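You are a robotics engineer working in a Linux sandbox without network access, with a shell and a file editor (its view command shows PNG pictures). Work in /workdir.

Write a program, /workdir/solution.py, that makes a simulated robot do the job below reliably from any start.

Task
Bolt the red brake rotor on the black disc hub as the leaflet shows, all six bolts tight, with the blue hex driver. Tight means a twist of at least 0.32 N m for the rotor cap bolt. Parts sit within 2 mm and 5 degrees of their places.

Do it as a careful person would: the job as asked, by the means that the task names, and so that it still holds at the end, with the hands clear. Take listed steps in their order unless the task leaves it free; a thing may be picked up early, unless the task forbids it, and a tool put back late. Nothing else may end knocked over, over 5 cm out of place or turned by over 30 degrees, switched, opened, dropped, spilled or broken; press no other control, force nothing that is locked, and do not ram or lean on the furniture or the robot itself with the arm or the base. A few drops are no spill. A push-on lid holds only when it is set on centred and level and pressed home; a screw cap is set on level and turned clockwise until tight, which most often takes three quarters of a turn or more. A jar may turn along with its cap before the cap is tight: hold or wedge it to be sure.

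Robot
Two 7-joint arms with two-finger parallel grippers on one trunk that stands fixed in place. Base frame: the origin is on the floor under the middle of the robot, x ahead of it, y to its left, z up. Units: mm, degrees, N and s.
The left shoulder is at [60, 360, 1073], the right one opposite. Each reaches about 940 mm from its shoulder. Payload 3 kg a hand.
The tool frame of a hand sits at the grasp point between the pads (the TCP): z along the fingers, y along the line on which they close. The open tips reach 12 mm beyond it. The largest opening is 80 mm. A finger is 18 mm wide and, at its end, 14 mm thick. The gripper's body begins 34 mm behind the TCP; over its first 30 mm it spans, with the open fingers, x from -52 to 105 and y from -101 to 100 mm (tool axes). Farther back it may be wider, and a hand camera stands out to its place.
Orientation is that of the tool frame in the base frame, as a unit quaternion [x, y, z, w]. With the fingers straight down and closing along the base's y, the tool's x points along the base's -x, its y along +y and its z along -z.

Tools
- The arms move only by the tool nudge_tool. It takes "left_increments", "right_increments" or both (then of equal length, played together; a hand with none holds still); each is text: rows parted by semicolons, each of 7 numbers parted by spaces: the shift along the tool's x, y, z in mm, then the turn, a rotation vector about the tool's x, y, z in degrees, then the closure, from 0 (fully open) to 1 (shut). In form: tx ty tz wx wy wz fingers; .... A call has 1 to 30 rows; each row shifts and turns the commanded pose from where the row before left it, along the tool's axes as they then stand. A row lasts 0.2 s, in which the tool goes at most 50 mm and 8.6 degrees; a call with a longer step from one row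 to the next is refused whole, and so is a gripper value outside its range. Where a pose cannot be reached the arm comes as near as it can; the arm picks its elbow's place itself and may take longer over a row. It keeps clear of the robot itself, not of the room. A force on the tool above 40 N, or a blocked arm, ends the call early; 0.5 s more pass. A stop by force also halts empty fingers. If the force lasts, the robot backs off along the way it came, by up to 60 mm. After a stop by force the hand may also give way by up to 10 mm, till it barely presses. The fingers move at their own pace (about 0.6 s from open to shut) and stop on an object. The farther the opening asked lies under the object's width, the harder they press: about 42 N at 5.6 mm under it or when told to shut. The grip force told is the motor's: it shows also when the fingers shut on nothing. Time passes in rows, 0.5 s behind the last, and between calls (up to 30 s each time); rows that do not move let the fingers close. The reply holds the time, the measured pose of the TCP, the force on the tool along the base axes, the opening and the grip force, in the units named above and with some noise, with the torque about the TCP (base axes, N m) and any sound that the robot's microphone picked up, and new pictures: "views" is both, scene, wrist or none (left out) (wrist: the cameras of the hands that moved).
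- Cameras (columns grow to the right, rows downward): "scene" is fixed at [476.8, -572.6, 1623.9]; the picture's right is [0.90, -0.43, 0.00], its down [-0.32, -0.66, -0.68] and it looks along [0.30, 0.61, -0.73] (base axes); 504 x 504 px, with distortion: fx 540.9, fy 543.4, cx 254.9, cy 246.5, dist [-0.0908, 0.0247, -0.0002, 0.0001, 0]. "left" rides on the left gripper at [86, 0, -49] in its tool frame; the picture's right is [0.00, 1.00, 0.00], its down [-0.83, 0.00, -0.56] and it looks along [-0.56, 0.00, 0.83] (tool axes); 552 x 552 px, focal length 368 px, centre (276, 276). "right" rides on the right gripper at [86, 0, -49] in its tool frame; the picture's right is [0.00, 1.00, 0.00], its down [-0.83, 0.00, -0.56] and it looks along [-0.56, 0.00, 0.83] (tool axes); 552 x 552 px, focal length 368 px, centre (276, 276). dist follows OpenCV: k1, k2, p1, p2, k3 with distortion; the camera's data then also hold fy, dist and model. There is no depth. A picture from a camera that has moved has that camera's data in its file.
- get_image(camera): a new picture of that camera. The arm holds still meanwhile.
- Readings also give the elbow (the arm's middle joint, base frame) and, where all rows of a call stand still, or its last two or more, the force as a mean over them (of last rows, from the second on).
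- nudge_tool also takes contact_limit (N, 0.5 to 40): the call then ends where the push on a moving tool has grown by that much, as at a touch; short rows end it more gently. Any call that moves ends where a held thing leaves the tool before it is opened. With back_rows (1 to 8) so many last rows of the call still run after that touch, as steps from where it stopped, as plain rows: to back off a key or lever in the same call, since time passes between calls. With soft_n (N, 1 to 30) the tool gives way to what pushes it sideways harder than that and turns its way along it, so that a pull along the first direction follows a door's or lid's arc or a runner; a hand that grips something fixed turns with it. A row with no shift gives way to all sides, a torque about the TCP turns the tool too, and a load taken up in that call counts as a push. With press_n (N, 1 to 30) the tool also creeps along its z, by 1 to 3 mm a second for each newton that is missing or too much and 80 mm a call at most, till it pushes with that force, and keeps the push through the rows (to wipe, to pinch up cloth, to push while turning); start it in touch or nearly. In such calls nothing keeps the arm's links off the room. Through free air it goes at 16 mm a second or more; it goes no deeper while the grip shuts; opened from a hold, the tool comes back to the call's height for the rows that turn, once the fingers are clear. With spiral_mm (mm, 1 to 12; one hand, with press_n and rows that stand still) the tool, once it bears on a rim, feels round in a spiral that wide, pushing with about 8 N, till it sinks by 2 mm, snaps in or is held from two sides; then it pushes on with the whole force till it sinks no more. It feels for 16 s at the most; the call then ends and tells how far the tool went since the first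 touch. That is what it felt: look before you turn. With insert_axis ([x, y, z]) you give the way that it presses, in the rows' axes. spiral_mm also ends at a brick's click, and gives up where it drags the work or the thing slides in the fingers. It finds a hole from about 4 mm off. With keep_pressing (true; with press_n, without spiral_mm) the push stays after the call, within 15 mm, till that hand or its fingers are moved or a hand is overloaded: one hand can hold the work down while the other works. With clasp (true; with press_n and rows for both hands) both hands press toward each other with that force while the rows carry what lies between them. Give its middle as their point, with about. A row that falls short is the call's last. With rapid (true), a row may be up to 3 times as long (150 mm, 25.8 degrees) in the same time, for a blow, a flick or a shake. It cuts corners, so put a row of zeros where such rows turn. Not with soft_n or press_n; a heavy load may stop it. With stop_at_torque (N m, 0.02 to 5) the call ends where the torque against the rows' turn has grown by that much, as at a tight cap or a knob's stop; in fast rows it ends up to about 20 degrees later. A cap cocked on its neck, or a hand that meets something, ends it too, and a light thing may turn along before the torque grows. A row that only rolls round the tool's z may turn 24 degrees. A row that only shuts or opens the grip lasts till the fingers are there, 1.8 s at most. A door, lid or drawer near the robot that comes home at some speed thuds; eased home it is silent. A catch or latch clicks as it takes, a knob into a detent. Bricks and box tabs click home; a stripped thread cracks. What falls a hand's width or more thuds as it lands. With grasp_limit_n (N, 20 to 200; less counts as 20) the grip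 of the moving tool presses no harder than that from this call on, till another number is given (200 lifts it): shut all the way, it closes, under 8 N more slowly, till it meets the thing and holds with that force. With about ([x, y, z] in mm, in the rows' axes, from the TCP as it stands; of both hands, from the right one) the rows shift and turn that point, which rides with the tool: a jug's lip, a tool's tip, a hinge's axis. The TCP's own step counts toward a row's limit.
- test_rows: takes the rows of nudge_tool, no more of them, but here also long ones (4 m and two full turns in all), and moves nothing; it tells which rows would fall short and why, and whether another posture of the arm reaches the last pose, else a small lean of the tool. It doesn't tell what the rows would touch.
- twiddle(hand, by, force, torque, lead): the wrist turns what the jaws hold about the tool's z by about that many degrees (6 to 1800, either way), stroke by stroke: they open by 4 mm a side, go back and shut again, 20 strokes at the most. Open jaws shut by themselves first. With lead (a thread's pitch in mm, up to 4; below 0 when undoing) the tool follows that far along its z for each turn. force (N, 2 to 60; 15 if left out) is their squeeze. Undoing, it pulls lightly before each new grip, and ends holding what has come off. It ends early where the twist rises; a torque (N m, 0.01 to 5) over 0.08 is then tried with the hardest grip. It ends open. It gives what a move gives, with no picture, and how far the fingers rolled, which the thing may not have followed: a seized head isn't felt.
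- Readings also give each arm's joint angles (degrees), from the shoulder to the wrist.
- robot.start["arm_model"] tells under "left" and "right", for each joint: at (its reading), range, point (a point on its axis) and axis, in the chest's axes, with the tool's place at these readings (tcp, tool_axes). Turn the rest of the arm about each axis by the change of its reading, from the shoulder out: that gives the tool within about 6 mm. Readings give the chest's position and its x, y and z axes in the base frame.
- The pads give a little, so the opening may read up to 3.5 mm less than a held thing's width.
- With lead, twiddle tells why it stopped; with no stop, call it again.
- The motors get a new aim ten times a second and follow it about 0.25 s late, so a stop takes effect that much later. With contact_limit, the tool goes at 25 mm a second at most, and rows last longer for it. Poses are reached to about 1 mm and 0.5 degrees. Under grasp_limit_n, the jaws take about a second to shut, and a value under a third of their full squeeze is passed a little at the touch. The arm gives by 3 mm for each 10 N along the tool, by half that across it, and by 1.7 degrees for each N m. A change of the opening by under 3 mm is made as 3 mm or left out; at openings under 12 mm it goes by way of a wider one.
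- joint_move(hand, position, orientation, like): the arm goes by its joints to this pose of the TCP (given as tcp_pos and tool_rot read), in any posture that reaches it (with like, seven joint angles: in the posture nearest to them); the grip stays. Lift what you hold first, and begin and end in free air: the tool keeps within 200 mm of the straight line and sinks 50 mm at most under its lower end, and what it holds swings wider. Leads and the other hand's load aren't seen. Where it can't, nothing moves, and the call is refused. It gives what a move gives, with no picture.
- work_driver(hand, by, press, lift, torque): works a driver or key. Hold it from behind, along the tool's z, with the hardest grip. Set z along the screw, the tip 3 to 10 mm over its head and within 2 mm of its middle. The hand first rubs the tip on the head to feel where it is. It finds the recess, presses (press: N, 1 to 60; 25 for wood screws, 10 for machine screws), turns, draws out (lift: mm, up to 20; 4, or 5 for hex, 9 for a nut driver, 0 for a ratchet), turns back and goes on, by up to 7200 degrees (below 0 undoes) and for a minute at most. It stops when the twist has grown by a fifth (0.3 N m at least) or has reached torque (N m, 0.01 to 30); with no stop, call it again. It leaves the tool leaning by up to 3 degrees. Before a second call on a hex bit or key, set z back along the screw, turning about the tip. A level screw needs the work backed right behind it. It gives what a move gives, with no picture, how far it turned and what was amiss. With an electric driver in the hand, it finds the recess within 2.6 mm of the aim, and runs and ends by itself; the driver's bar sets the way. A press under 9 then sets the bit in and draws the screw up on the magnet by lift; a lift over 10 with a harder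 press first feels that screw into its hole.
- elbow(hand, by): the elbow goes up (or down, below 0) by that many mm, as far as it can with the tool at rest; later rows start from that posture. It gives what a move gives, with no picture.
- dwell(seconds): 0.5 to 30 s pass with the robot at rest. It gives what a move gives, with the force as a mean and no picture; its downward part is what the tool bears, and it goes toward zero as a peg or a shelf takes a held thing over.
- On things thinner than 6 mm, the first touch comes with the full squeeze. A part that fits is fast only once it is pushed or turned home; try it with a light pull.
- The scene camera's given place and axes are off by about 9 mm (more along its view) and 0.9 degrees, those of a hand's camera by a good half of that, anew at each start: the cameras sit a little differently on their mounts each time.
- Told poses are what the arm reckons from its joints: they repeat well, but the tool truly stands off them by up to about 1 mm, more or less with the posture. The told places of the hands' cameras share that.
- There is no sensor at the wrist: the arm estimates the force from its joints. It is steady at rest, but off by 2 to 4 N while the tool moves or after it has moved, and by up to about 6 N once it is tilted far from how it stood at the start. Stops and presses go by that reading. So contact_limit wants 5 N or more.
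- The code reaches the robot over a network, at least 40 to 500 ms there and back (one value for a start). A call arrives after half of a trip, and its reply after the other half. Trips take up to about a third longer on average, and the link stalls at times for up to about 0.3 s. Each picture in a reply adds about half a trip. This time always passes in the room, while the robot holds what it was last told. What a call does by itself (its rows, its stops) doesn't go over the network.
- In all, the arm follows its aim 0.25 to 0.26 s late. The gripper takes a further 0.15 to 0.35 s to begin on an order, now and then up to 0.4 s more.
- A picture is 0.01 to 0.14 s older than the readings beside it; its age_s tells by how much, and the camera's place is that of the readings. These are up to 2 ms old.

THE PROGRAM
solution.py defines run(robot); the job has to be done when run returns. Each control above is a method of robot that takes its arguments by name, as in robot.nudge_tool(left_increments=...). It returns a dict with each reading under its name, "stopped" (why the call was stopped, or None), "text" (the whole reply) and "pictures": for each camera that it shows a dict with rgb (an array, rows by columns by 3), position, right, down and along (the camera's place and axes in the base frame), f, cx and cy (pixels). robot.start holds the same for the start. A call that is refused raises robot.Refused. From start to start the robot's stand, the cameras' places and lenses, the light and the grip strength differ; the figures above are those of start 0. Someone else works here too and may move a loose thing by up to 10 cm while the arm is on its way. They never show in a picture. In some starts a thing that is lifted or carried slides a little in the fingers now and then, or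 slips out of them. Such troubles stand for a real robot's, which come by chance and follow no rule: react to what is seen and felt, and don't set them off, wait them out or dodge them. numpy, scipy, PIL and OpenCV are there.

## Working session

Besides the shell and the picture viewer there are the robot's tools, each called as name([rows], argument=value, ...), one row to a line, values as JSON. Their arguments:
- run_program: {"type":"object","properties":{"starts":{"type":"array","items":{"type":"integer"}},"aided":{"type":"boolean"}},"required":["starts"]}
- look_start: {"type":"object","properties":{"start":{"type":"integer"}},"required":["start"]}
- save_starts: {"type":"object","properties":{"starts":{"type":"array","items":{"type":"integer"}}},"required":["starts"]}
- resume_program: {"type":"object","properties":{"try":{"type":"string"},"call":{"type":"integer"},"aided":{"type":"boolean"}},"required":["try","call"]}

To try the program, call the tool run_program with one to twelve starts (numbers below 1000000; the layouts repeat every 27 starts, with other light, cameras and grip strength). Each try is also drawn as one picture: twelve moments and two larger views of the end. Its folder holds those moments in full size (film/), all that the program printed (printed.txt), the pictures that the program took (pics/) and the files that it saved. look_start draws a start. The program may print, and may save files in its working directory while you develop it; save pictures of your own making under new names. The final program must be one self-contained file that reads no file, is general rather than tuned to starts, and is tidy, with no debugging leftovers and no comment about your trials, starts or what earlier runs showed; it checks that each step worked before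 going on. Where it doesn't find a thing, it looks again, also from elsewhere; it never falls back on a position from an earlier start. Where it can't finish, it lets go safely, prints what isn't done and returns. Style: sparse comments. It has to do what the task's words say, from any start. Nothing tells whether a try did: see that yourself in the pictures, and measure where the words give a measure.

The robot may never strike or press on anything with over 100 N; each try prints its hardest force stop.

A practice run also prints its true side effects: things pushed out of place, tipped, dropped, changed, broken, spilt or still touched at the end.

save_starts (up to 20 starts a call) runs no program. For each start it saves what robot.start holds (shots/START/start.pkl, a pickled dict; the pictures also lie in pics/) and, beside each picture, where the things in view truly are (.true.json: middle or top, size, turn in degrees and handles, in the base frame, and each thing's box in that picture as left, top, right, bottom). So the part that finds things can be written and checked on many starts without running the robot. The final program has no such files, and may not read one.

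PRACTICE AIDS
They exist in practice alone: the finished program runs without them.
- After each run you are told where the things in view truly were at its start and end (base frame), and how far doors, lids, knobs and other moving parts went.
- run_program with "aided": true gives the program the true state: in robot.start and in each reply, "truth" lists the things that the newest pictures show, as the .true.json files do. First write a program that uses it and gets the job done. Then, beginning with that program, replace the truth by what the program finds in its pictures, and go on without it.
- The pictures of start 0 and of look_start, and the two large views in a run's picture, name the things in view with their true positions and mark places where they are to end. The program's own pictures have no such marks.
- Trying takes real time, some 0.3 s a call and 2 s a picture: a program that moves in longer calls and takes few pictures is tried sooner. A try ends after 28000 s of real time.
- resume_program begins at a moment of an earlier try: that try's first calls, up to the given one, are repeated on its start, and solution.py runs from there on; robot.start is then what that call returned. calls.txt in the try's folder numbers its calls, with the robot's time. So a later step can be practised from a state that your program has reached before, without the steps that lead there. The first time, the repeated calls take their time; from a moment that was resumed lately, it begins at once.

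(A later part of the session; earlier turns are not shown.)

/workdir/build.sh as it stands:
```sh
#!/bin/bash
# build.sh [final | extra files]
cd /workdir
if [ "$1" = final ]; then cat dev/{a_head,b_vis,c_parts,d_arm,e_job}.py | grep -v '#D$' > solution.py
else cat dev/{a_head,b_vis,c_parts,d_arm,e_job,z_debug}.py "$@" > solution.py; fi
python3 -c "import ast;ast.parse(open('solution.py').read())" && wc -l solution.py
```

```bash
cd /workdir && cat dev/d_arm.py dev/z_debug.py
```

```text
# ---------------------------------------------------------------- the arms

REACH, ROLLS = 709.0, (-112, 195)
FINGERTIP, PAD_HEEL = 12.0, vec(-9, 0, -4.75)
GRIP_WIDTHS = {'rotor': 17.3, 'bolt': 7.2, 'driver': 17.0}
# Boxes (x range, y range, front z) in the tool frame; each runs back along the arm without end.
HAND = [((-22, 22), (-104, 104), -34), ((-52, 0), (-18, 18), -38), ((0, 105), (-15, 15), -38),
        ((-44, 44), (-44, 44), -100), ((-75, -20), (-75, -20), -105)]


def hand_pose(p, yaw, pitch=0.0):
    """Fingers down. At yaw 0 the camera is on the robot's side; a pitch swings the fingers away from the camera."""
    return Pose(p, rot('z', yaw) @ rot('y', -pitch) @ DOWN)


def gap(boxes, points):
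    x, y, z = points.T
    return min(np.sqrt((x - np.clip(x, *xs)) ** 2 + (y - np.clip(y, *ys)) ** 2 + np.maximum(z - front, 0) ** 2).min(initial=999)
               for xs, ys, front in boxes)


def hand_clearance(tool, points):
    return gap(HAND, tool.inverse()(points))


def finger_clearance(tool, opening, points):
    return gap([((-9.2, 9.2), sorted(side * (opening / 2 + np.array(ys))), front) for side in (1, -1)
                for ys, front in (((0, 14.5), FINGERTIP), ((8, 30), -4))], tool.inverse()(points))


class Arm:
    def __init__(self, robot, side):
        self.robot, self.side, self.hand = robot, side, 1 if side == 'right' else -1
        self.shoulder = robot.start['chest position'] + vec(60, -360 * self.hand)
        self.mount, self.bias = np.zeros(6), vec()
        self.closure, self.opening, self.floor, self.holds = 0.0, 80.0, 1000.0, None
        self.read(robot.start)
        self.aim = self.source = self.pose
        seat_camera(View(robot.start['pictures'][side], self.mount, self.width))

    def read(self, reply):
        names = 'tcp_pos', 'tool_rot', 'gripper_width', 'ft_force', 'torque'
        p, quaternion, self.width, self.force, torque = (reply[f'{self.side}_{name}'] for name in names)
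        self.pose = Pose(p + self.bias, Rotation.from_quat(quaternion).as_matrix())
        self.twist = -self.pose.R[:, 2] @ torque

    def spare(self, pose):
        """How much farther the arm could stretch at this pose."""
        x, y, z = pose.inverse()(self.shoulder) + vec(z=207)
        return REACH - np.hypot(z, np.hypot(x, y) - 88)

    def split(self, pose):
        """Place, lean (a rotation vector) and yaw, the yaw unwound to the wrist's range."""
        lean = unit(np.cross(pose.R[:, 2], UP)) * pose.tilt
        azimuth = bearing(pose.p - self.shoulder)
        roll = self.hand * (bearing(spin(-lean) @ -pose.R[:, 0]) - azimuth)
        return np.r_[pose.p, lean, azimuth + self.hand * (wrap(roll - 45) + 45)]

    def can_roll(self, pose):
        return ROLLS[0] <= self.hand * (self.split(pose)[6] - bearing(pose.p - self.shoulder)) <= ROLLS[1]

    def reaches(self, pose):
        return self.spare(pose) >= 0 and self.can_roll(pose)

    def yaw_at(self, place, roll):
        return bearing(place - self.shoulder) + self.hand * roll

    def leaned(self, pose, pivot):
        """The pose, swung about the pivot toward the shoulder until the arm reaches it."""
        axis = unit(np.cross(UP, self.shoulder - pivot))
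        for angle in np.arange(0, 45, 0.25):
            swung = Pose(pivot, spin(axis * angle)) @ pose.moved(-pivot)
            if self.spare(swung) >= 0:
                return swung
        raise Trouble(f'out of the {self.side} arm\'s reach')

    def send(self, rows, **options):
        """Runs the rows; tells whether one of the stops that were asked for ended them."""
        text = '; '.join(' '.join(f'{v:.4f}' for v in (*row, self.closure)) for row in rows)
        reply = self.robot.nudge_tool(**{f'{self.side}_increments': text}, **options)
        self.read(reply)
        stop = reply['stopped']
        if stop or 'out of reach' in reply['text']:
            self.aim = self.pose
        if self.holds and (abs(self.width - GRIP_WIDTHS[self.holds]) > 2.5 or 'left the tool' in (stop or '')):
            lost, self.holds = self.holds, None
            raise Trouble(f'the {lost} is not in the fingers')
        if stop and 'asked' not in stop and 'left the tool' not in stop:
            raise Trouble(f'the {self.side} hand was {stop}')
        return bool(stop)

    def go(self, *goals, mm=45.0, degrees=8.0, hold=0, **options):
        poses, start = [], self.split(self.aim)
        for end in map(self.split, goals):
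            step = end - start
            n = int(np.ceil(max(np.linalg.norm(step[:3]) / mm, np.linalg.norm(step[3:]) / degrees) - 1e-3))
            poses += [Pose(s[:3], spin(s[3:6]) @ rot('z', s[6]) @ DOWN) for s in np.linspace(start, end, n + 1)[1:]]
            start = end
        poses += [poses[-1] if poses else self.aim] * hold
        for first in range(0, len(poses), 30):
            rows = []
            for pose in poses[first:first + 30]:
                step, self.aim = self.aim.inverse() @ pose, pose
                rows.append([*step.p, *Rotation.from_matrix(step.R).as_rotvec(degrees=True)])
            if self.send(rows, **options):
                return True
        return False

    def travel(self, goal, **options):
        """Back along the fingers until all is clear, across, and in along the fingers."""
        def raised(pose):
            rise = max(0, self.floor + 100 * (self.holds == 'driver') - pose.p[2])
            return self.leaned(pose @ Pose(vec(z=rise / pose.R[2, 2])), pose.p)

        self.go(raised(self.aim), raised(goal), goal, **options)

    def correct(self):
        """Takes half of the measured miss into the aim; the other half is the joints' friction."""
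        turn = Rotation.from_matrix(self.pose.R @ self.aim.R.T).as_rotvec(degrees=True)
        self.aim = self.aim.moved((self.pose.p - self.aim.p) / 2, turn / 2)

    def settle(self, goal):
        for _ in range(3):
            self.go(goal, mm=4, hold=2)
            if level(self.pose.p - goal.p) < 0.4:
                break
            self.correct()

    def roll(self, angle, pivot, step, before=(), after=0, **options):
        """Turns about the tool's z through a point of the tool, clockwise as seen from above."""
        n = int(np.ceil(abs(angle) / step))
        self.aim = self.aim @ Pose(pivot + vec(z=sum(before)), rot('z', angle)) @ Pose(-pivot)
        rows = [[0, 0, z, 0, 0, 0] for z in before] + [[0, 0, 0, 0, 0, angle / n]] * n + [[0] * 6] * after
        return self.send(rows, about=pivot.round(2).tolist(), **options)

    def touch(self, goal, mm=1.0, limit=5):
        """Goes toward the goal until something is in the way; tells whether something is."""
        way = unit(goal.p - self.aim.p)
        for _ in range(3):
            before = self.pose.p
            if not self.go(goal, mm=mm, contact_limit=limit) or (self.pose.p - before) @ way < 1:
                break
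        blocked = (goal.p - self.pose.p) @ way > 2
        if blocked:
            self.aim = self.pose
        return blocked

    def open(self, width):
        self.closure, self.opening, self.holds = 1 - width / 80, width, None
        self.go(hold=1)

    def shut(self, name):
        self.closure = 1.0
        self.go(hold=1)
        self.holds, self.source = name, self.pose
        self.go(hold=1)

    def let_go(self):
        """Sets what the hand holds down where it was taken, and opens."""
        if self.holds:
            self.travel(self.leaned(self.source.moved(UP * 60), self.source.p), mm=25, hold=2)
            self.touch(self.source.moved(-UP), 2, 7)
        self.open(self.opening)

    def look(self):
        view = View(self.robot.get_image(camera=self.side)['pictures'][self.side], self.mount, self.width)
        self.bias += 0.5 * (view.tool.p - self.pose.p)
        self.pose = view.tool
        self.correct()
        return view

    def look_at(self, target, distance, roll=0.0, pitch=0.0):
        R = hand_pose(target, self.yaw_at(target, roll), pitch).R
        self.travel(self.leaned(Pose(target - R @ CAMERA(vec(z=distance)), R), target), hold=2)
        return self.look()

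    def park(self):
        self.travel(hand_pose(vec(400, -400 * self.hand, 1150), 0))


# ---------------------------------------------------------------- development only
import pickle, sys, time, traceback
np.set_printoptions(suppress=True, precision=2, linewidth=220)
LOG, STATE = [], {'calls': 0, 'time': 0.0, 'seen': set(), 'out': open('trace.txt', 'w')}
Pose.__repr__ = lambda s: '<%.2f %.2f %.2f y%.2f t%.2f>' % (*s.p, s.yaw, s.tilt)


def dbg(*items):
    def show(v):
        return '%.2f' % v if isinstance(v, float) else '[%s]' % ' '.join(map(show, v)) if isinstance(v, (list, tuple)) else str(v)
    print('%4d %6.1f' % (STATE['calls'], STATE['time']), *map(show, items), file=STATE['out'], flush=True)


class Spy:
    def __init__(self, robot):
        self.robot, self.start, self.Refused = robot, robot.start, robot.Refused

    def __getattr__(self, name):
        def call(**kw):
            reply = getattr(self.robot, name)(**kw)
            STATE['calls'] += 1
            STATE['time'] = reply.get('time', STATE['time'])
            STATE['reply'] = reply
            if name == 'get_image':
                STATE['picture'] = reply['pictures'][kw['camera']]
                STATE['truth'] = reply.get('truth', [])
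            return reply
        return call


_send, _look = Arm.send, Arm.look


def send(self, rows, **options):
    try:
        return _send(self, rows, **options)
    finally:
        r, s = STATE['reply'], self.side
        dbg('   ', s[0], sys._getframe(1).f_code.co_name, len(rows), self.pose, 'e', self.pose.p - self.aim.p, 'f', r[s + '_ft_force'], 'tw', float(self.twist), 'w', self.width, 'g', r[s + '_grasp_force'],
            (r['stopped'] or '')[:100], 'OUT OF REACH' * ('out of reach' in r['text']), *[l for l in r['text'].split('\n') if 'sound' in l or 'first touch' in l])


def look(self):
    aim = self.aim
    view = _look(self)
    dbg('    look', len(LOG), 'e', view.tool.p - aim.p, Rotation.from_matrix(view.tool.R @ aim.R.T).as_rotvec(degrees=True), 'bias', self.bias)
    LOG.append(dict(side=self.side, mount=self.mount.copy(), width=self.width, truth=STATE['truth'], where=sys._getframe(1).f_code.co_name))
    pickle.dump(dict(LOG[-1], picture=STATE['picture']), open('v%03d.pkl' % (len(LOG) - 1), 'wb'))
    for t in STATE['truth']:
        key = str((t['name'], t['centre'], t['yaw'], t['tilt']))
        if key not in STATE['seen'] and any(w in t['name'] for w in ('brake rotor', 'hub', 'hex', 'bolt')) and t['centre'][2] != 825:
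            STATE['seen'].add(key)
            dbg('        TRUE', t['name'], t['centre'], t['yaw'], t['tilt'], t['foot_top_z'])
    return view


Arm.send, Arm.look = send, look


def failed(job, trouble):
    dbg('##### TROUBLE', trouble)
    print('at call', STATE['calls'], STATE['time'])
    mark(job, 'trouble')
    for camera in ('scene', 'right'):
        for t in job.right.robot.get_image(camera=camera).get('truth', []):
            dbg('        NOW', t['name'], t['centre'], t['yaw'], t['tilt'], t['foot_top_z']) if any(w in t['name'] for w in ('red brake', 'hub', 'hex', 'bolt')) and t['centre'][2] != 825 else 0


def mark(job, name):
    dbg('=====', name)
    def plain(v):
        return ('Pose', v.p, v.R) if isinstance(v, Pose) else {k: plain(x) for k, x in v.items()} if isinstance(v, dict) else v
    state = {k: plain(v) for k, v in vars(job).items() if not isinstance(v, Arm)}
    for arm in (job.left, job.right):
        state[arm.side] = {k: plain(v) for k, v in vars(arm).items() if k != 'robot'}
    pickle.dump((STATE['calls'], state), open('state_%04d_%s.pkl' % (STATE['calls'], name), 'wb'))


def restored(robot, state):
    def rich(v):
        return Pose(*v[1:]) if isinstance(v, tuple) and v and isinstance(v[0], str) and v[0] == 'Pose' else {k: rich(x) for k, x in v.items()} if isinstance(v, dict) else v
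    STATE['calls'], state = state
    job = _Job.__new__(_Job)
    for side in ('left', 'right'):
        arm = Arm.__new__(Arm)
        vars(arm).update(rich(state.pop(side)), robot=robot)
        setattr(job, side, arm)
    vars(job).update(rich(state))
    return job


_run, _Job = run, Job


def run(robot):
    _run(Spy(robot))
```

```bash
cd /workdir && cat dev/e_job.py
```

```text
# ---------------------------------------------------------------- the job

SHAPES = {
    'hub': np.vstack([circle(5, vec(z=15)), circle(9.5, vec(z=10)), circle(16, vec(z=4)), circle(29, vec(z=-18))]),
    'rotor': np.vstack([circle(r, n=r) for r in (80, 65, 50, 35)]),
    'rack': box((-7, 7), np.linspace(-82, 82, 15), [2]),
    'driver': np.vstack([box(np.arange(-39, 40, 6), (-8, 8), (9.5,)), box((-16, 0, 16), (-16, 0, 16), (-74,))])}
PLATE = [((-57, 57), (-62, 62), np.inf)]
LOOKOUTS = [(vec(), -10), (vec(0, 110), -40), (vec(0, -110), 30), (vec(100), 10), (vec(-100), 0)]
DRIVING_RANGE = 754.0
RIM_GRIPS = [hand_pose(polar(71.2, a, 2), a + side) for a in range(17, 360, 60) for side in (90, -90)]
ORDER = (0, 120, 240, 180, 60, 300)
BOLT_GRIPS = ((0, -3.5), (0, 3.5), (8, 4.0), (15, 4.5))
PECKS = [vec(), vec(), vec(0.6), vec(-0.6), vec(0, 0.6), vec(0, -0.6)]
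STARTED, SOCKET, TIP_GAP = 10.0, 2.4, 0.8
WOUND_BACK = 185
PATIENCE = 6


def over_head(head, yaw, pitch, offset):
    """The fingertips end just short of a bolt head's underside; the bolt lies offset toward the camera."""
    R = hand_pose(head, yaw, pitch).R
    depth = HEAD_HEIGHT - TIP_GAP - (9 - offset) * np.sin(np.radians(pitch))
    return Pose(head - UP * depth - R @ vec(offset, 0, FINGERTIP), R)


def seen(name, model, view, guesses, free=FLAT, reaches=(6, 4, 2.5, 2), least=0.45):
    """The model's pose in the picture, fitted from the first guess that leads to a good match, or else the best."""
    best, found = least, None
    for guess in guesses:
        pose = fit(model, [view], guess, free, reaches)
        score = match(model, [view], pose)
        if score >= best:
            best, found = score, pose
        if best > least + 0.12:
            break
    dbg('seen', name, found or pose, best if found else score, 'moved', (found or pose).p - guesses[0].p, 'tried', [g is guess for g in guesses].index(True))  #D
    if not found:
        raise Trouble(f'the {name} is not where it should be')
    return found


def slid(view, held, droops=(0,)):
    """The poses that a held thing may have come to in the fingers, the nearest first."""
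    slides = sorted(box(droops, range(-24, 25, 4), (0, 4, 8, 12, -4)), key=lambda s: np.linalg.norm(s * [3, 1, 1]))
    return [view.tool @ Pose(vec(z=z), spin([x, y, 0])) @ held for x, y, z in slides]


class Job:
    def __init__(self, robot):
        self.left, self.right = Arm(robot, 'left'), Arm(robot, 'right')
        self.at, self.board, self.first_hole = {}, None, None
        self.surveyed = self.mounted = self.inspected = False
        self.slots, self.heights, self.tight = list(SLOTS), [], 0

    def next_step(self):
        due, started = 3 if self.tight < 3 else 6, len(self.heights)
        driving = self.surveyed and self.tight < due <= started
        if self.right.holds == 'driver':
            return self.tighten if driving else self.return_driver
        if not self.surveyed:
            return self.survey
        if not self.mounted:
            return self.mount_rotor if self.room_for_hub(self.at['hub'].p) > -5 else self.move_hub
        if driving:
            return self.take_driver
        if self.right.holds:
            return self.start_bolt
        if started + len(self.slots) < 6:
            return self.check_bolt
        if started < 6:
            return self.take_bolt
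        return None if self.inspected else self.inspect

    def obstacles(self, *without):
        return np.vstack([pose(SHAPES[name]) for name, pose in self.at.items() if name not in without])

    # ------------------------------------------------------------ finding

    def seek(self, name, arm, centre, find, measure):
        """Looks round centre from one side after another, until a close look bears out what was found."""
        for shift, roll in LOOKOUTS:
            guess = find([arm.look_at(centre + shift, 380, roll)], centre + shift)
            pose = guess and measure(guess)
            if pose:
                self.at[name] = pose
                dbg(name, pose)  #D
                return pose
        raise Trouble(f'the {name} was not found')

    def calibrated(self, arm, model, views, guess):
        before = arm.mount.copy()
        pose = fit(model, views, guess, reaches=(8, 5, 3, 2), calibrate=True)
        dbg('cal', arm.mount, [match(model, [v], pose) for v in views])  #D
        if match(model, views, pose) > 0.5:
            return pose
        arm.mount[:] = before

    def locate_rotor(self, arm, centre, heights, distance, turns):
        def measure(guess):
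            views = [arm.look_at(guess.p, distance, *turn) for turn in turns]
            guess = find_rotor(views[:1], guess.p, 40, guess.p[2] + np.arange(-20, 21, 10))
            return guess and self.calibrated(arm, ROTOR, views, guess)

        return self.seek('rotor', arm, centre, lambda views, at: find_rotor(views, at, 200, heights), measure)

    def locate_rack(self, centre):
        def measure(guess):
            views = [self.right.look_at(guess.p, 240, *turn) for turn in ((0, 15), (-50,), (60,))]
            return self.calibrated(self.right, RACK, views, fit(RACK, views[:1], guess, FLAT, (10, 6)))

        heights = [self.board + RACK_HEIGHT]
        return self.seek('rack', self.right, centre, lambda views, at: find_rack(views, at, 220, heights), measure)

    def locate_driver(self, centre):
        def measure(guess):
            views = [self.right.look_at(guess.p, 180, roll) for roll in (70, 10)]
            pose = fit(HANDLE, views, guess, reaches=(10, 6, 3, 2))
            dbg('handle', match(HANDLE, views, pose))  #D
            return pose if match(HANDLE, views, pose) > 0.5 else None

        heights = [self.board - TIP[2]]
        return self.seek('driver', self.right, centre, lambda views, at: find_driver(views, at, 200, heights), measure)

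    def measure_hub(self, arm, guess):
        views = [arm.look_at(guess.p, 170, roll, 8) for roll in (-30, 30)]
        pose = fit_hub(views, guess)
        dbg('hub', pose, match(HUB_HOLES, views, pose), match(HUB_BODY, views, pose))  #D
        return pose if match(HUB_HOLES, views, pose) > 0.45 else None

    def locate_hub(self, arm, centre):
        z = self.board + HUB_HEIGHT
        return self.seek('hub', arm, vec(centre[0], centre[1], z - 40),
                         lambda views, at: find_hub(views, at, 130, z), lambda guess: self.measure_hub(arm, guess))

    def locate_assembly(self):
        hub = self.at['hub']
        rotor = self.locate_rotor(self.right, hub.p, [hub.p[2] + 2], 190, ((10, 15), (-60,), (90,), (170,)))
        self.at['rotor'] = upright(rotor.p, hub.yaw + wrap(rotor.yaw - hub.yaw, 60))
        self.at['hub'] = self.at['rotor'].moved(-2 * UP)

    def hub_is_covered(self):
        return 'hub' in self.at and np.linalg.norm(self.at['rotor'].p - self.at['hub'].p) < 40

    def survey(self):
        for arm in (self.left, self.right):
            if arm.holds != 'bolt':
                arm.let_go()
            arm.park()
        if self.mounted:
            self.locate_assembly()
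        else:
            heights = np.arange(800, 881, 16) if self.board is None else self.board + np.arange(0, 140, 15)
            rotor = self.locate_rotor(self.left, vec(720, 180, 840), heights, 235, ((0, 12), (-50,), (50,)))
            self.board = self.board or rotor.p[2] - PEG_HEIGHT
            self.left.floor = self.right.floor = self.board + HUB_HEIGHT + 50
            self.left.park()
        rack = self.locate_rack(vec(700, -170, self.board))
        self.locate_driver(vec(rack.p[0] + 80, rack.p[1], self.board + 80))
        if not self.hub_is_covered():
            self.locate_hub(self.right, self.at['hub'].p if 'hub' in self.at else (rotor.p + rack.p) / 2 + vec(30))
        self.surveyed = True

    # ------------------------------------------------------------ the hub

    def room_for_plate(self, p):
        yaw = self.at['rack'].yaw
        return gap(PLATE, upright(p, yaw + wrap(self.at['hub'].yaw + 30 - yaw, 60)).inverse()(self.obstacles('hub')))

    def room_for_hub(self, p):
        """The least margin of the hub at p: to the driver's upright reach, the other things and the board's edge."""
        rack = self.at['rack']
        return min(DRIVING_RANGE - level(p - self.right.shoulder), self.room_for_plate(p) - 5,
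                   min(level(p - rack(slot)) for slot in SLOTS) - 128, level(p - self.at['driver'].p) - 125,
                   rack.inverse()(p)[0] + 42)

    def move_hub(self):
        hub = self.at['hub']
        places = [p for p in hub.p + box(np.arange(-240, 121, 3), np.arange(-150, 151, 3), [0])
                  if DRIVING_RANGE - 50 < level(p - self.right.shoulder) < DRIVING_RANGE]
        place = max(places, key=lambda p: min(self.room_for_hub(p), 10) - 0.01 * level(p - hub.p))
        dbg('place', place, self.room_for_hub(place))  #D
        if self.room_for_hub(place) < -2:
            raise Trouble('there is no room for the hub within reach')
        corners = [hub.p + (place - hub.p) * share for share in (0.5, vec(1, 0), vec(0, 1))]
        corner = max(corners, key=lambda corner: min(self.room_for_plate(p) for end in (hub.p, place)
                                                     for p in np.linspace(corner, end, 6, endpoint=False)))
        self.carry_hub(hub, [corner, place])

    def carry_hub(self, hub, stations):
        """The hub is too heavy to pinch, so it hangs by its flange on the heels of the pads."""
        arm, others = self.right, self.obstacles('hub')

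        def hook(yaw):
            R = hand_pose(hub.p, yaw, 40).R
            return Pose(hub.p + polar(-13.5, yaw, UNDER_FLANGE - 2.5) - R @ PAD_HEEL, R)

        yaw = max((arm.yaw_at(hub.p, roll) for roll in (0, -20, 20, -40, 40)),
                  key=lambda yaw: min(hand_clearance(hook(yaw), others), 15, arm.spare(hook(yaw).moved(UP * 30))))
        ahead = polar(1, yaw)
        arm.open(80)
        arm.travel(hook(yaw) @ Pose(vec(z=-45)), hold=2)
        hub = seen('hub', FLANGES, arm.look(), [hub], (0, 1), least=0.34)
        grip = hook(yaw)
        if arm.touch(grip, 3, 8):
            raise Trouble('the fingers met the hub')
        arm.settle(grip)
        try:
            arm.open(38)
            unloaded, grip = arm.force[2], grip.moved(3 * ahead)
            arm.go(grip.moved(UP * 2), grip.moved(UP * 28), mm=2, hold=3)
            dbg('borne', unloaded - arm.force[2], arm.width)  #D
            if arm.width > 40 or unloaded - arm.force[2] < 10:
                raise Trouble('the hub does not hang on the fingers')
            for station in stations:
                if arm.touch(grip.moved(station - hub.p + 25 * ahead + UP * 28), 5, 9):
                    raise Trouble('the hub met something')
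        finally:
            self.set_hub_down(Pose([*arm.aim.p[:2], grip.p[2]], grip.R), ahead)
        self.at['hub'] = hub.moved(stations[-1] - hub.p)

    def set_hub_down(self, grip, ahead):
        """The hub hangs aslant and lands on its far edge; the hand comes back with it as it rights itself."""
        arm = self.right
        free = grip.moved(-28 * ahead - UP)
        if arm.pose.p[2] > grip.p[2] + 8:
            arm.go(grip.moved(UP * 22), grip.moved(UP * 8 - 24 * ahead), mm=1.5)
        arm.settle(free)
        for _ in range(3):
            if arm.pose.p[2] > free.p[2] + 1.5:
                arm.correct()
                arm.go(free, hold=2)
        arm.open(80)
        if arm.touch(free @ Pose(vec(z=-45)), 4, 7):
            raise Trouble('the fingers do not come free of the hub')

    # ------------------------------------------------------------ the rotor

    def take_rotor(self, seat):
        """Takes the rotor by its brake track, between two spokes; gives its pose in the hand."""
        arm, rotor, others = self.left, self.at['rotor'], self.obstacles('rotor')

        def merit(grip):
            tools = [rotor @ grip, seat @ grip, Pose([*rotor(grip.p)[:2], arm.floor], rotor.R @ grip.R)]
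            if not all(map(arm.reaches, tools)):
                return -np.inf
            return min(min(hand_clearance(t, others) for t in tools), 20) - 0.02 * level(tools[0].p - arm.shoulder)

        grip = max(RIM_GRIPS, key=merit)
        dbg('grip', grip, merit(grip))  #D
        arm.open(28)
        arm.travel((rotor @ grip).moved(UP * 30), hold=2)
        rotor = seen('rotor', ROTOR, arm.look(), [rotor])
        if arm.touch(rotor @ grip, 4, 8):
            raise Trouble('the fingers met the rotor')
        arm.shut('rotor')
        arm.go(arm.aim.moved(UP * 20), mm=4)
        return grip.inverse()

    def mount_rotor(self):
        arm, hub = self.left, self.at['hub']
        self.right.park()
        if not self.hub_is_covered():
            hub = self.at['hub'] = self.measure_hub(arm, hub) or self.locate_hub(arm, hub.p)
        if self.room_for_hub(hub.p) < -8:
            raise Trouble('the hub stands badly for the work')
        yaw = self.at['rotor'].yaw
        seat = upright(hub.p + 2 * UP, yaw + wrap(hub.yaw - yaw, 60))
        held = self.take_rotor(seat)
        arm.travel((seat @ held.inverse()).moved(UP * 30), mm=25, degrees=5, hold=2)
        for height in (6, 4.5):
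            view = arm.look()
            held = view.tool.inverse() @ seen('rotor', ROTOR, view, slid(view, held, (0, -5, 5)), FREE)
            arm.go((seat @ held.inverse()).moved(UP * height), mm=3, hold=2, contact_limit=7)
        arm.touch((seat @ held.inverse()).moved(-UP * 4), 0.6, 6)
        rest = arm.pose(held.p)[2] - seat.p[2]
        dbg('set', rest, arm.pose @ held)  #D
        if not -2.4 < rest < 3.5:
            raise Trouble('the rotor does not come to rest on the hub')
        arm.open(27)
        arm.go(arm.aim.moved(UP * 25), mm=5)
        views = [arm.look_at(hub.p, 190, roll, 5) for roll in (-30, 30)]
        rotor, cap = fit(ROTOR, views, seat, FREE), fit(CAP, views, hub, (0, 1))
        dbg('mounted', rotor, match(ROTOR, views, rotor), cap, match(CAP, views, cap), hub)  #D
        if match(ROTOR, views, rotor) < 0.45 or np.linalg.norm(rotor.p - cap.p - 2 * UP) > 1.2 or rotor.tilt > 1.5:
            raise Trouble('the rotor is not seated')
        self.at['rotor'], self.mounted = rotor, True
        self.first_hole = min(HOLES, key=lambda a: abs(wrap(hub.yaw + a - self.at['rack'].yaw + 90)))
        arm.park()
        self.locate_assembly()

    # ------------------------------------------------------------ the bolts

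    def hole(self, number, height=0.0):
        """A point over one of the holes, that high above the rotor."""
        return self.at['rotor'](polar(HOLE_RADIUS, self.first_hole + ORDER[number], height))

    def see_rotor(self, view):
        self.at['rotor'] = seen('rotor', ROTOR, view, [self.at['rotor']], LEVEL, least=0.4)

    def plan_bolt(self, head, neighbours):
        """How to take this bolt and how to hold it over its hole, clear of everything else."""
        arm, others, hole = self.right, self.obstacles(), self.hole(len(self.heights), STARTED)
        inward = bearing(self.at['rotor'].p - hole)
        for pitch, offset in BOLT_GRIPS:
            places = [over_head(hole, inward + 180 * (offset > 0) + turn, pitch, offset) for turn in (0, 10, -10)]
            place = next(filter(arm.reaches, places), None)
            picks = [over_head(head, self.at['rack'].yaw + yaw, pitch, offset) for yaw in range(0, 360, 10)
                     if abs(wrap(yaw - 90, 180)) > 15]
            rooms = {p: min(hand_clearance(p.moved(UP * z), others) for z in (0, 15)) for p in picks
                     if arm.reaches(p) and finger_clearance(p, 13.5, neighbours) > 1.9}
            if place and max(rooms.values(), default=0) > 8:
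                dbg('plan', pitch, offset, max(rooms.values()))  #D
                return max(rooms, key=lambda p: min(rooms[p], 25) - abs(arm.split(p) - arm.split(place))[6] / 60), place
        raise Trouble('there is no room for the hand at the rack')

    def take_bolt(self):
        arm, rack = self.right, self.at['rack']
        slot, *others = sorted(self.slots, key=lambda slot: -level(rack(slot) - self.at['hub'].p))
        head = rack(slot) + UP * HEAD_HEIGHT
        neighbours = np.reshape([rack(circle(4, other + UP * 3)) for other in others], (-1, 3))
        pick, self.place = self.plan_bolt(head, neighbours)
        arm.open(13.5)
        arm.travel(pick.moved(UP * 16), hold=2)
        view = arm.look()
        rack = seen('rack', RACK + [head_at(s + UP * HEAD_HEIGHT) for s in self.slots], view, [rack], least=0.4)
        bolt = seen('bolt', HEAD, view, [Pose(rack(slot) + UP * HEAD_HEIGHT)], (0, 1), (4, 2))
        pick = pick.moved(bolt.p - head)
        arm.go(pick.moved(UP * 3), mm=4)
        if not arm.touch(pick.moved(-UP * 4.5), 0.7) or abs(arm.pose.p[2] - pick.p[2] + TIP_GAP) > 2:
            raise Trouble('the rack was not felt where it was seen')
        dbg('felt', arm.pose.p - pick.p)  #D
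        bolt.p[2] += arm.pose.p[2] - pick.p[2] + TIP_GAP
        arm.go(arm.aim.moved(UP * TIP_GAP))
        arm.shut('bolt')
        self.bolt = Pose(arm.pose.inverse()(bolt.p) * [1, 0, 1], self.place.R.T)
        arm.go(arm.aim.moved(UP * 13), mm=3)
        self.slots = others

    def start_bolt(self):
        arm, R, number = self.right, self.place.R, len(self.heights)
        arm.travel(Pose(self.hole(number, BOLT_LENGTH + 4) - R @ self.bolt.p, R), mm=30, hold=2)
        for miss in PECKS:
            view = arm.look()
            self.see_rotor(view)
            view.hide((view.tool @ self.bolt)(cylinder(3.5, -HEAD_HEIGHT, 0)))
            self.bolt = view.tool.inverse() @ seen('bolt', SHANK, view, [view.tool @ self.bolt], (0, 1), (5, 3, 2), 0.2)
            goal = Pose(self.hole(number, BOLT_LENGTH) + R @ (miss - self.bolt.p), R)
            arm.settle(goal.moved(UP * 1.5))
            arm.touch(goal.moved(-UP * 6), 0.6)
            dbg('depth', goal.p[2] - arm.pose.p[2], arm.pose.p - goal.p, self.bolt)  #D
            low = arm.pose
            arm.go(low.moved(UP * 3), mm=1.5, hold=2)
            dbg('rise', arm.pose.p[2] - low.p[2])  #D
            if arm.pose.p[2] - low.p[2] < 1.5:  # its thread holds against a light pull
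                arm.go(low)
                arm.open(13.5)
                arm.go(low.moved(UP * 22), mm=4)
                return
            arm.go(goal.moved(UP * 3), mm=2, hold=2)
        raise Trouble('the bolt does not enter its hole')

    def check_bolt(self):
        arm, number = self.right, len(self.heights)
        above = Pose(self.hole(number, STARTED + 22) - self.place.R @ self.bolt.p, self.place.R)
        (arm.go if level(arm.aim.p - above.p) < 5 else arm.travel)(above, hold=2)
        view = arm.look()
        self.see_rotor(view)
        head = self.hole(number, STARTED)
        if level(seen('bolt', HEAD, view, [Pose(head)], (0, 1), (4, 2)).p - head) > 1.5:
            raise Trouble('the bolt does not stand in its hole')
        self.heights.append(STARTED)

    # ------------------------------------------------------------ the driver

    def see_driver(self, view):
        """Finds the driver in the hand: its handle, its tip, and from both its lean."""
        for _ in range(3):
            handle = seen('driver', HANDLE, view, slid(view, self.handle), (0, 1, 2))
            tips = [fit(SHAFT, [view], handle @ Pose(TIP + vec(x)), (0, 1), (4, 2)) for x in (0, shaft_end(view, handle))]
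            poses = [handle.moved(0, np.degrees(np.cross(unit(tip.p - handle.p), handle.R[:, 2]))) for tip in tips]
            kept, swung = (match(HANDLE, [view], fit(HANDLE, [view], pose, (0, 1, 2))) for pose in poses)
            self.handle = view.tool.inverse() @ poses[int(swung > kept + 0.06)]
        self.tip = self.handle(TIP)
        dbg('driver', self.handle, self.tip)  #D

    def take_driver(self):
        arm, driver, others = self.right, self.at['driver'], self.obstacles('driver')
        grips = [arm.leaned(hand_pose(driver.p, driver.yaw + turn), driver(TIP)) for turn in (0, 180)]
        grip = max(filter(arm.can_roll, grips), key=lambda g: min(hand_clearance(g, others), 20) + arm.split(g)[6] / 200)
        arm.open(40)
        arm.travel(arm.leaned(grip.moved(UP * 40), grip.p), hold=2)
        self.at['driver'] = seen('driver', HANDLE, arm.look(), [driver])
        grip = self.at['driver'] @ driver.inverse() @ grip
        if arm.touch(grip, 5, 8):
            raise Trouble('the fingers met the driver')
        arm.shut('driver')
        self.handle, tip = Pose(vec(), DOWN), self.at['driver'](TIP)
        self.tip, self.block = self.handle(TIP), upright(tip + UP * BLOCK_HEIGHT, self.at['rack'].yaw)
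        arm.go(*(arm.leaned(grip.moved(UP * z), tip + UP * z) for z in (20, 40, 64)), mm=6, hold=2)
        self.see_driver(arm.look())

    def over_screw(self, point):
        """The hand, wound back for a stroke, with the tip at this point."""
        arm = self.right
        R = hand_pose(point, arm.yaw_at(point, WOUND_BACK)).R
        return arm.leaned(Pose(point - R @ self.tip + UP * 4, R), point).moved(-UP * 4)

    def torque_up(self, slack_width):
        """Turns on in small steps until the handle prises the fingers apart or the twist is high."""
        arm = self.right
        rest = arm.twist
        for _ in range(10):
            if not arm.can_roll(arm.aim @ Pose(vec(), rot('z', 3.5))):
                break
            arm.roll(3.5, self.tip, 4, after=3)
            if arm.width > slack_width + 0.25 or arm.twist - rest > 0.75:
                return True
        return False

    def draw_bit(self, unwind):
        """A bit under twist sticks in its socket: unwind it first, and pull no harder than a touch."""
        arm = self.right
        for turn in (unwind, 4, -8, 12):
            arm.roll(-turn, self.tip, 6, after=1)
            if not arm.touch(arm.pose.moved(UP * 8), 2, 7):
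                return
        raise Trouble('the bit sticks in the bolt')

    def tighten(self):
        arm, number, sunk = self.right, self.tight, False
        arm.travel(self.over_screw(self.hole(number, self.heights[number] + 16)), mm=30)
        arm.go(self.over_screw(self.hole(number, self.heights[number] + 3)), mm=4, hold=2, contact_limit=8)
        for _ in range(16):
            before = self.heights[number]
            if not sunk:
                view = arm.look()
                self.see_rotor(view)
                self.see_driver(view)
                if self.handle.p[2] > 5 or self.handle.tilt > 2.5:
                    raise Trouble('the driver has slid in the fingers')
                slack_width = arm.width
            goal = self.over_screw(self.hole(number, before + 2.5))
            arm.aim.p[2] = arm.pose.p[2]
            arm.settle(goal)
            angle, step, torque = (300, 20, 0.6) if before > HEAD_HEIGHT + 1.5 else (240, 9, 0.35)
            stopped = arm.roll(angle, self.tip, step, before=[0] * 3, press_n=6, stop_at_torque=torque)
            height = arm.pose(self.tip)[2] + SOCKET - self.hole(number)[2]
            dbg('stroke', before, height, stopped)  #D
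            if stopped and abs(height - HEAD_HEIGHT) < 2.3 and self.torque_up(slack_width):
                self.tight, self.heights[number] = number + 1, HEAD_HEIGHT
                return self.draw_bit(11)
            sunk = 0.15 < before - height < 3.2
            if sunk:
                self.heights[number] = height
            if stopped:
                self.draw_bit(4)
            arm.roll(arm.split(arm.aim)[6] - arm.split(goal)[6], self.tip, 24, before=[0 if stopped else -10.5, 0])
        raise Trouble('the driver does not take the bolt')

    def return_driver(self):
        arm = self.right
        R = upright(vec(), arm.split(arm.source)[6]).R

        def at(depth):
            tip = self.block.p - UP * depth
            return arm.leaned(Pose(tip, R) @ Pose(-TIP) @ self.handle.inverse(), tip)

        arm.travel(at(-26), mm=30, hold=2)
        view = arm.look()
        self.see_driver(view)
        mouth = seen('block', BLOCK, view, [self.block])
        for miss in PECKS[1:]:
            self.block = mouth.moved(2 * R @ miss)
            arm.settle(at(-3))
            if not arm.touch(at(6), 1):
                break
            arm.go(at(-3))
        else:
            raise Trouble('the driver does not enter its block')
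        arm.go(at(20), at(BLOCK_HEIGHT - 3), mm=4, contact_limit=8)
        arm.touch(at(BLOCK_HEIGHT + 3), 1)
        dbg('stowed', arm.pose(self.tip) - self.block.p)  #D
        arm.open(40)
        arm.go(arm.leaned(arm.aim.moved(UP * 35), arm.aim.p), mm=8)

    # ------------------------------------------------------------ the end

    def inspect(self):
        views = [self.right.look_at(self.at['rotor'].p, 150, roll) for roll in (-30, 60, 150)]
        self.at['rotor'] = fit(ROTOR, views, self.at['rotor'])
        for number in range(6):
            heads = [fit(HEAD, views, Pose(self.hole(number, z)), (0, 1, 2), (4, 2)) for z in (HEAD_HEIGHT, STARTED)]
            head = max(heads, key=lambda head: match(HEAD, views, head))
            self.heights[number] = head.p[2] - self.hole(number)[2]
            dbg('head', number, head.p - self.hole(number), match(HEAD, views, head))  #D
            if match(HEAD, views, head) < 0.3 or self.heights[number] > HEAD_HEIGHT + 1.2:
                self.tight = min(self.tight, number)
        if self.tight < 6:
            raise Trouble('a bolt is not down on the rotor')
        self.inspected = True

    def finish(self):
        for arm in (self.left, self.right):
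            for action in (arm.let_go, arm.park):
                try:
                    action()
                except (Trouble, arm.robot.Refused) as trouble:
                    print(f'{action.__name__}: {trouble}')
        if self.inspected:
            print('Done: the rotor is on the hub and its six bolts are tight.')
        elif self.mounted:
            print(f'Not done: {len(self.heights)} of the 6 bolts are in and {self.tight} are tight.')
        else:
            print('Not done: the rotor is not on the hub and no bolt is in.')


def run(robot):
    job, troubles = Job(robot), 0
    while troubles < PATIENCE and (step := job.next_step()):
        try:
            step()
            mark(job, step.__name__)  #D
        except (Trouble, robot.Refused) as trouble:
            print(f'{step.__name__}: {trouble}')
            troubles += 1
            job.surveyed = False
            for arm in (job.left, job.right):
                arm.aim = arm.pose
            failed(job, trouble)  #D
    job.finish()
```

```bash
cd /workdir && ./build.sh && grep -n "^Job = " solution.py
```

```text
1252 solution.py
```

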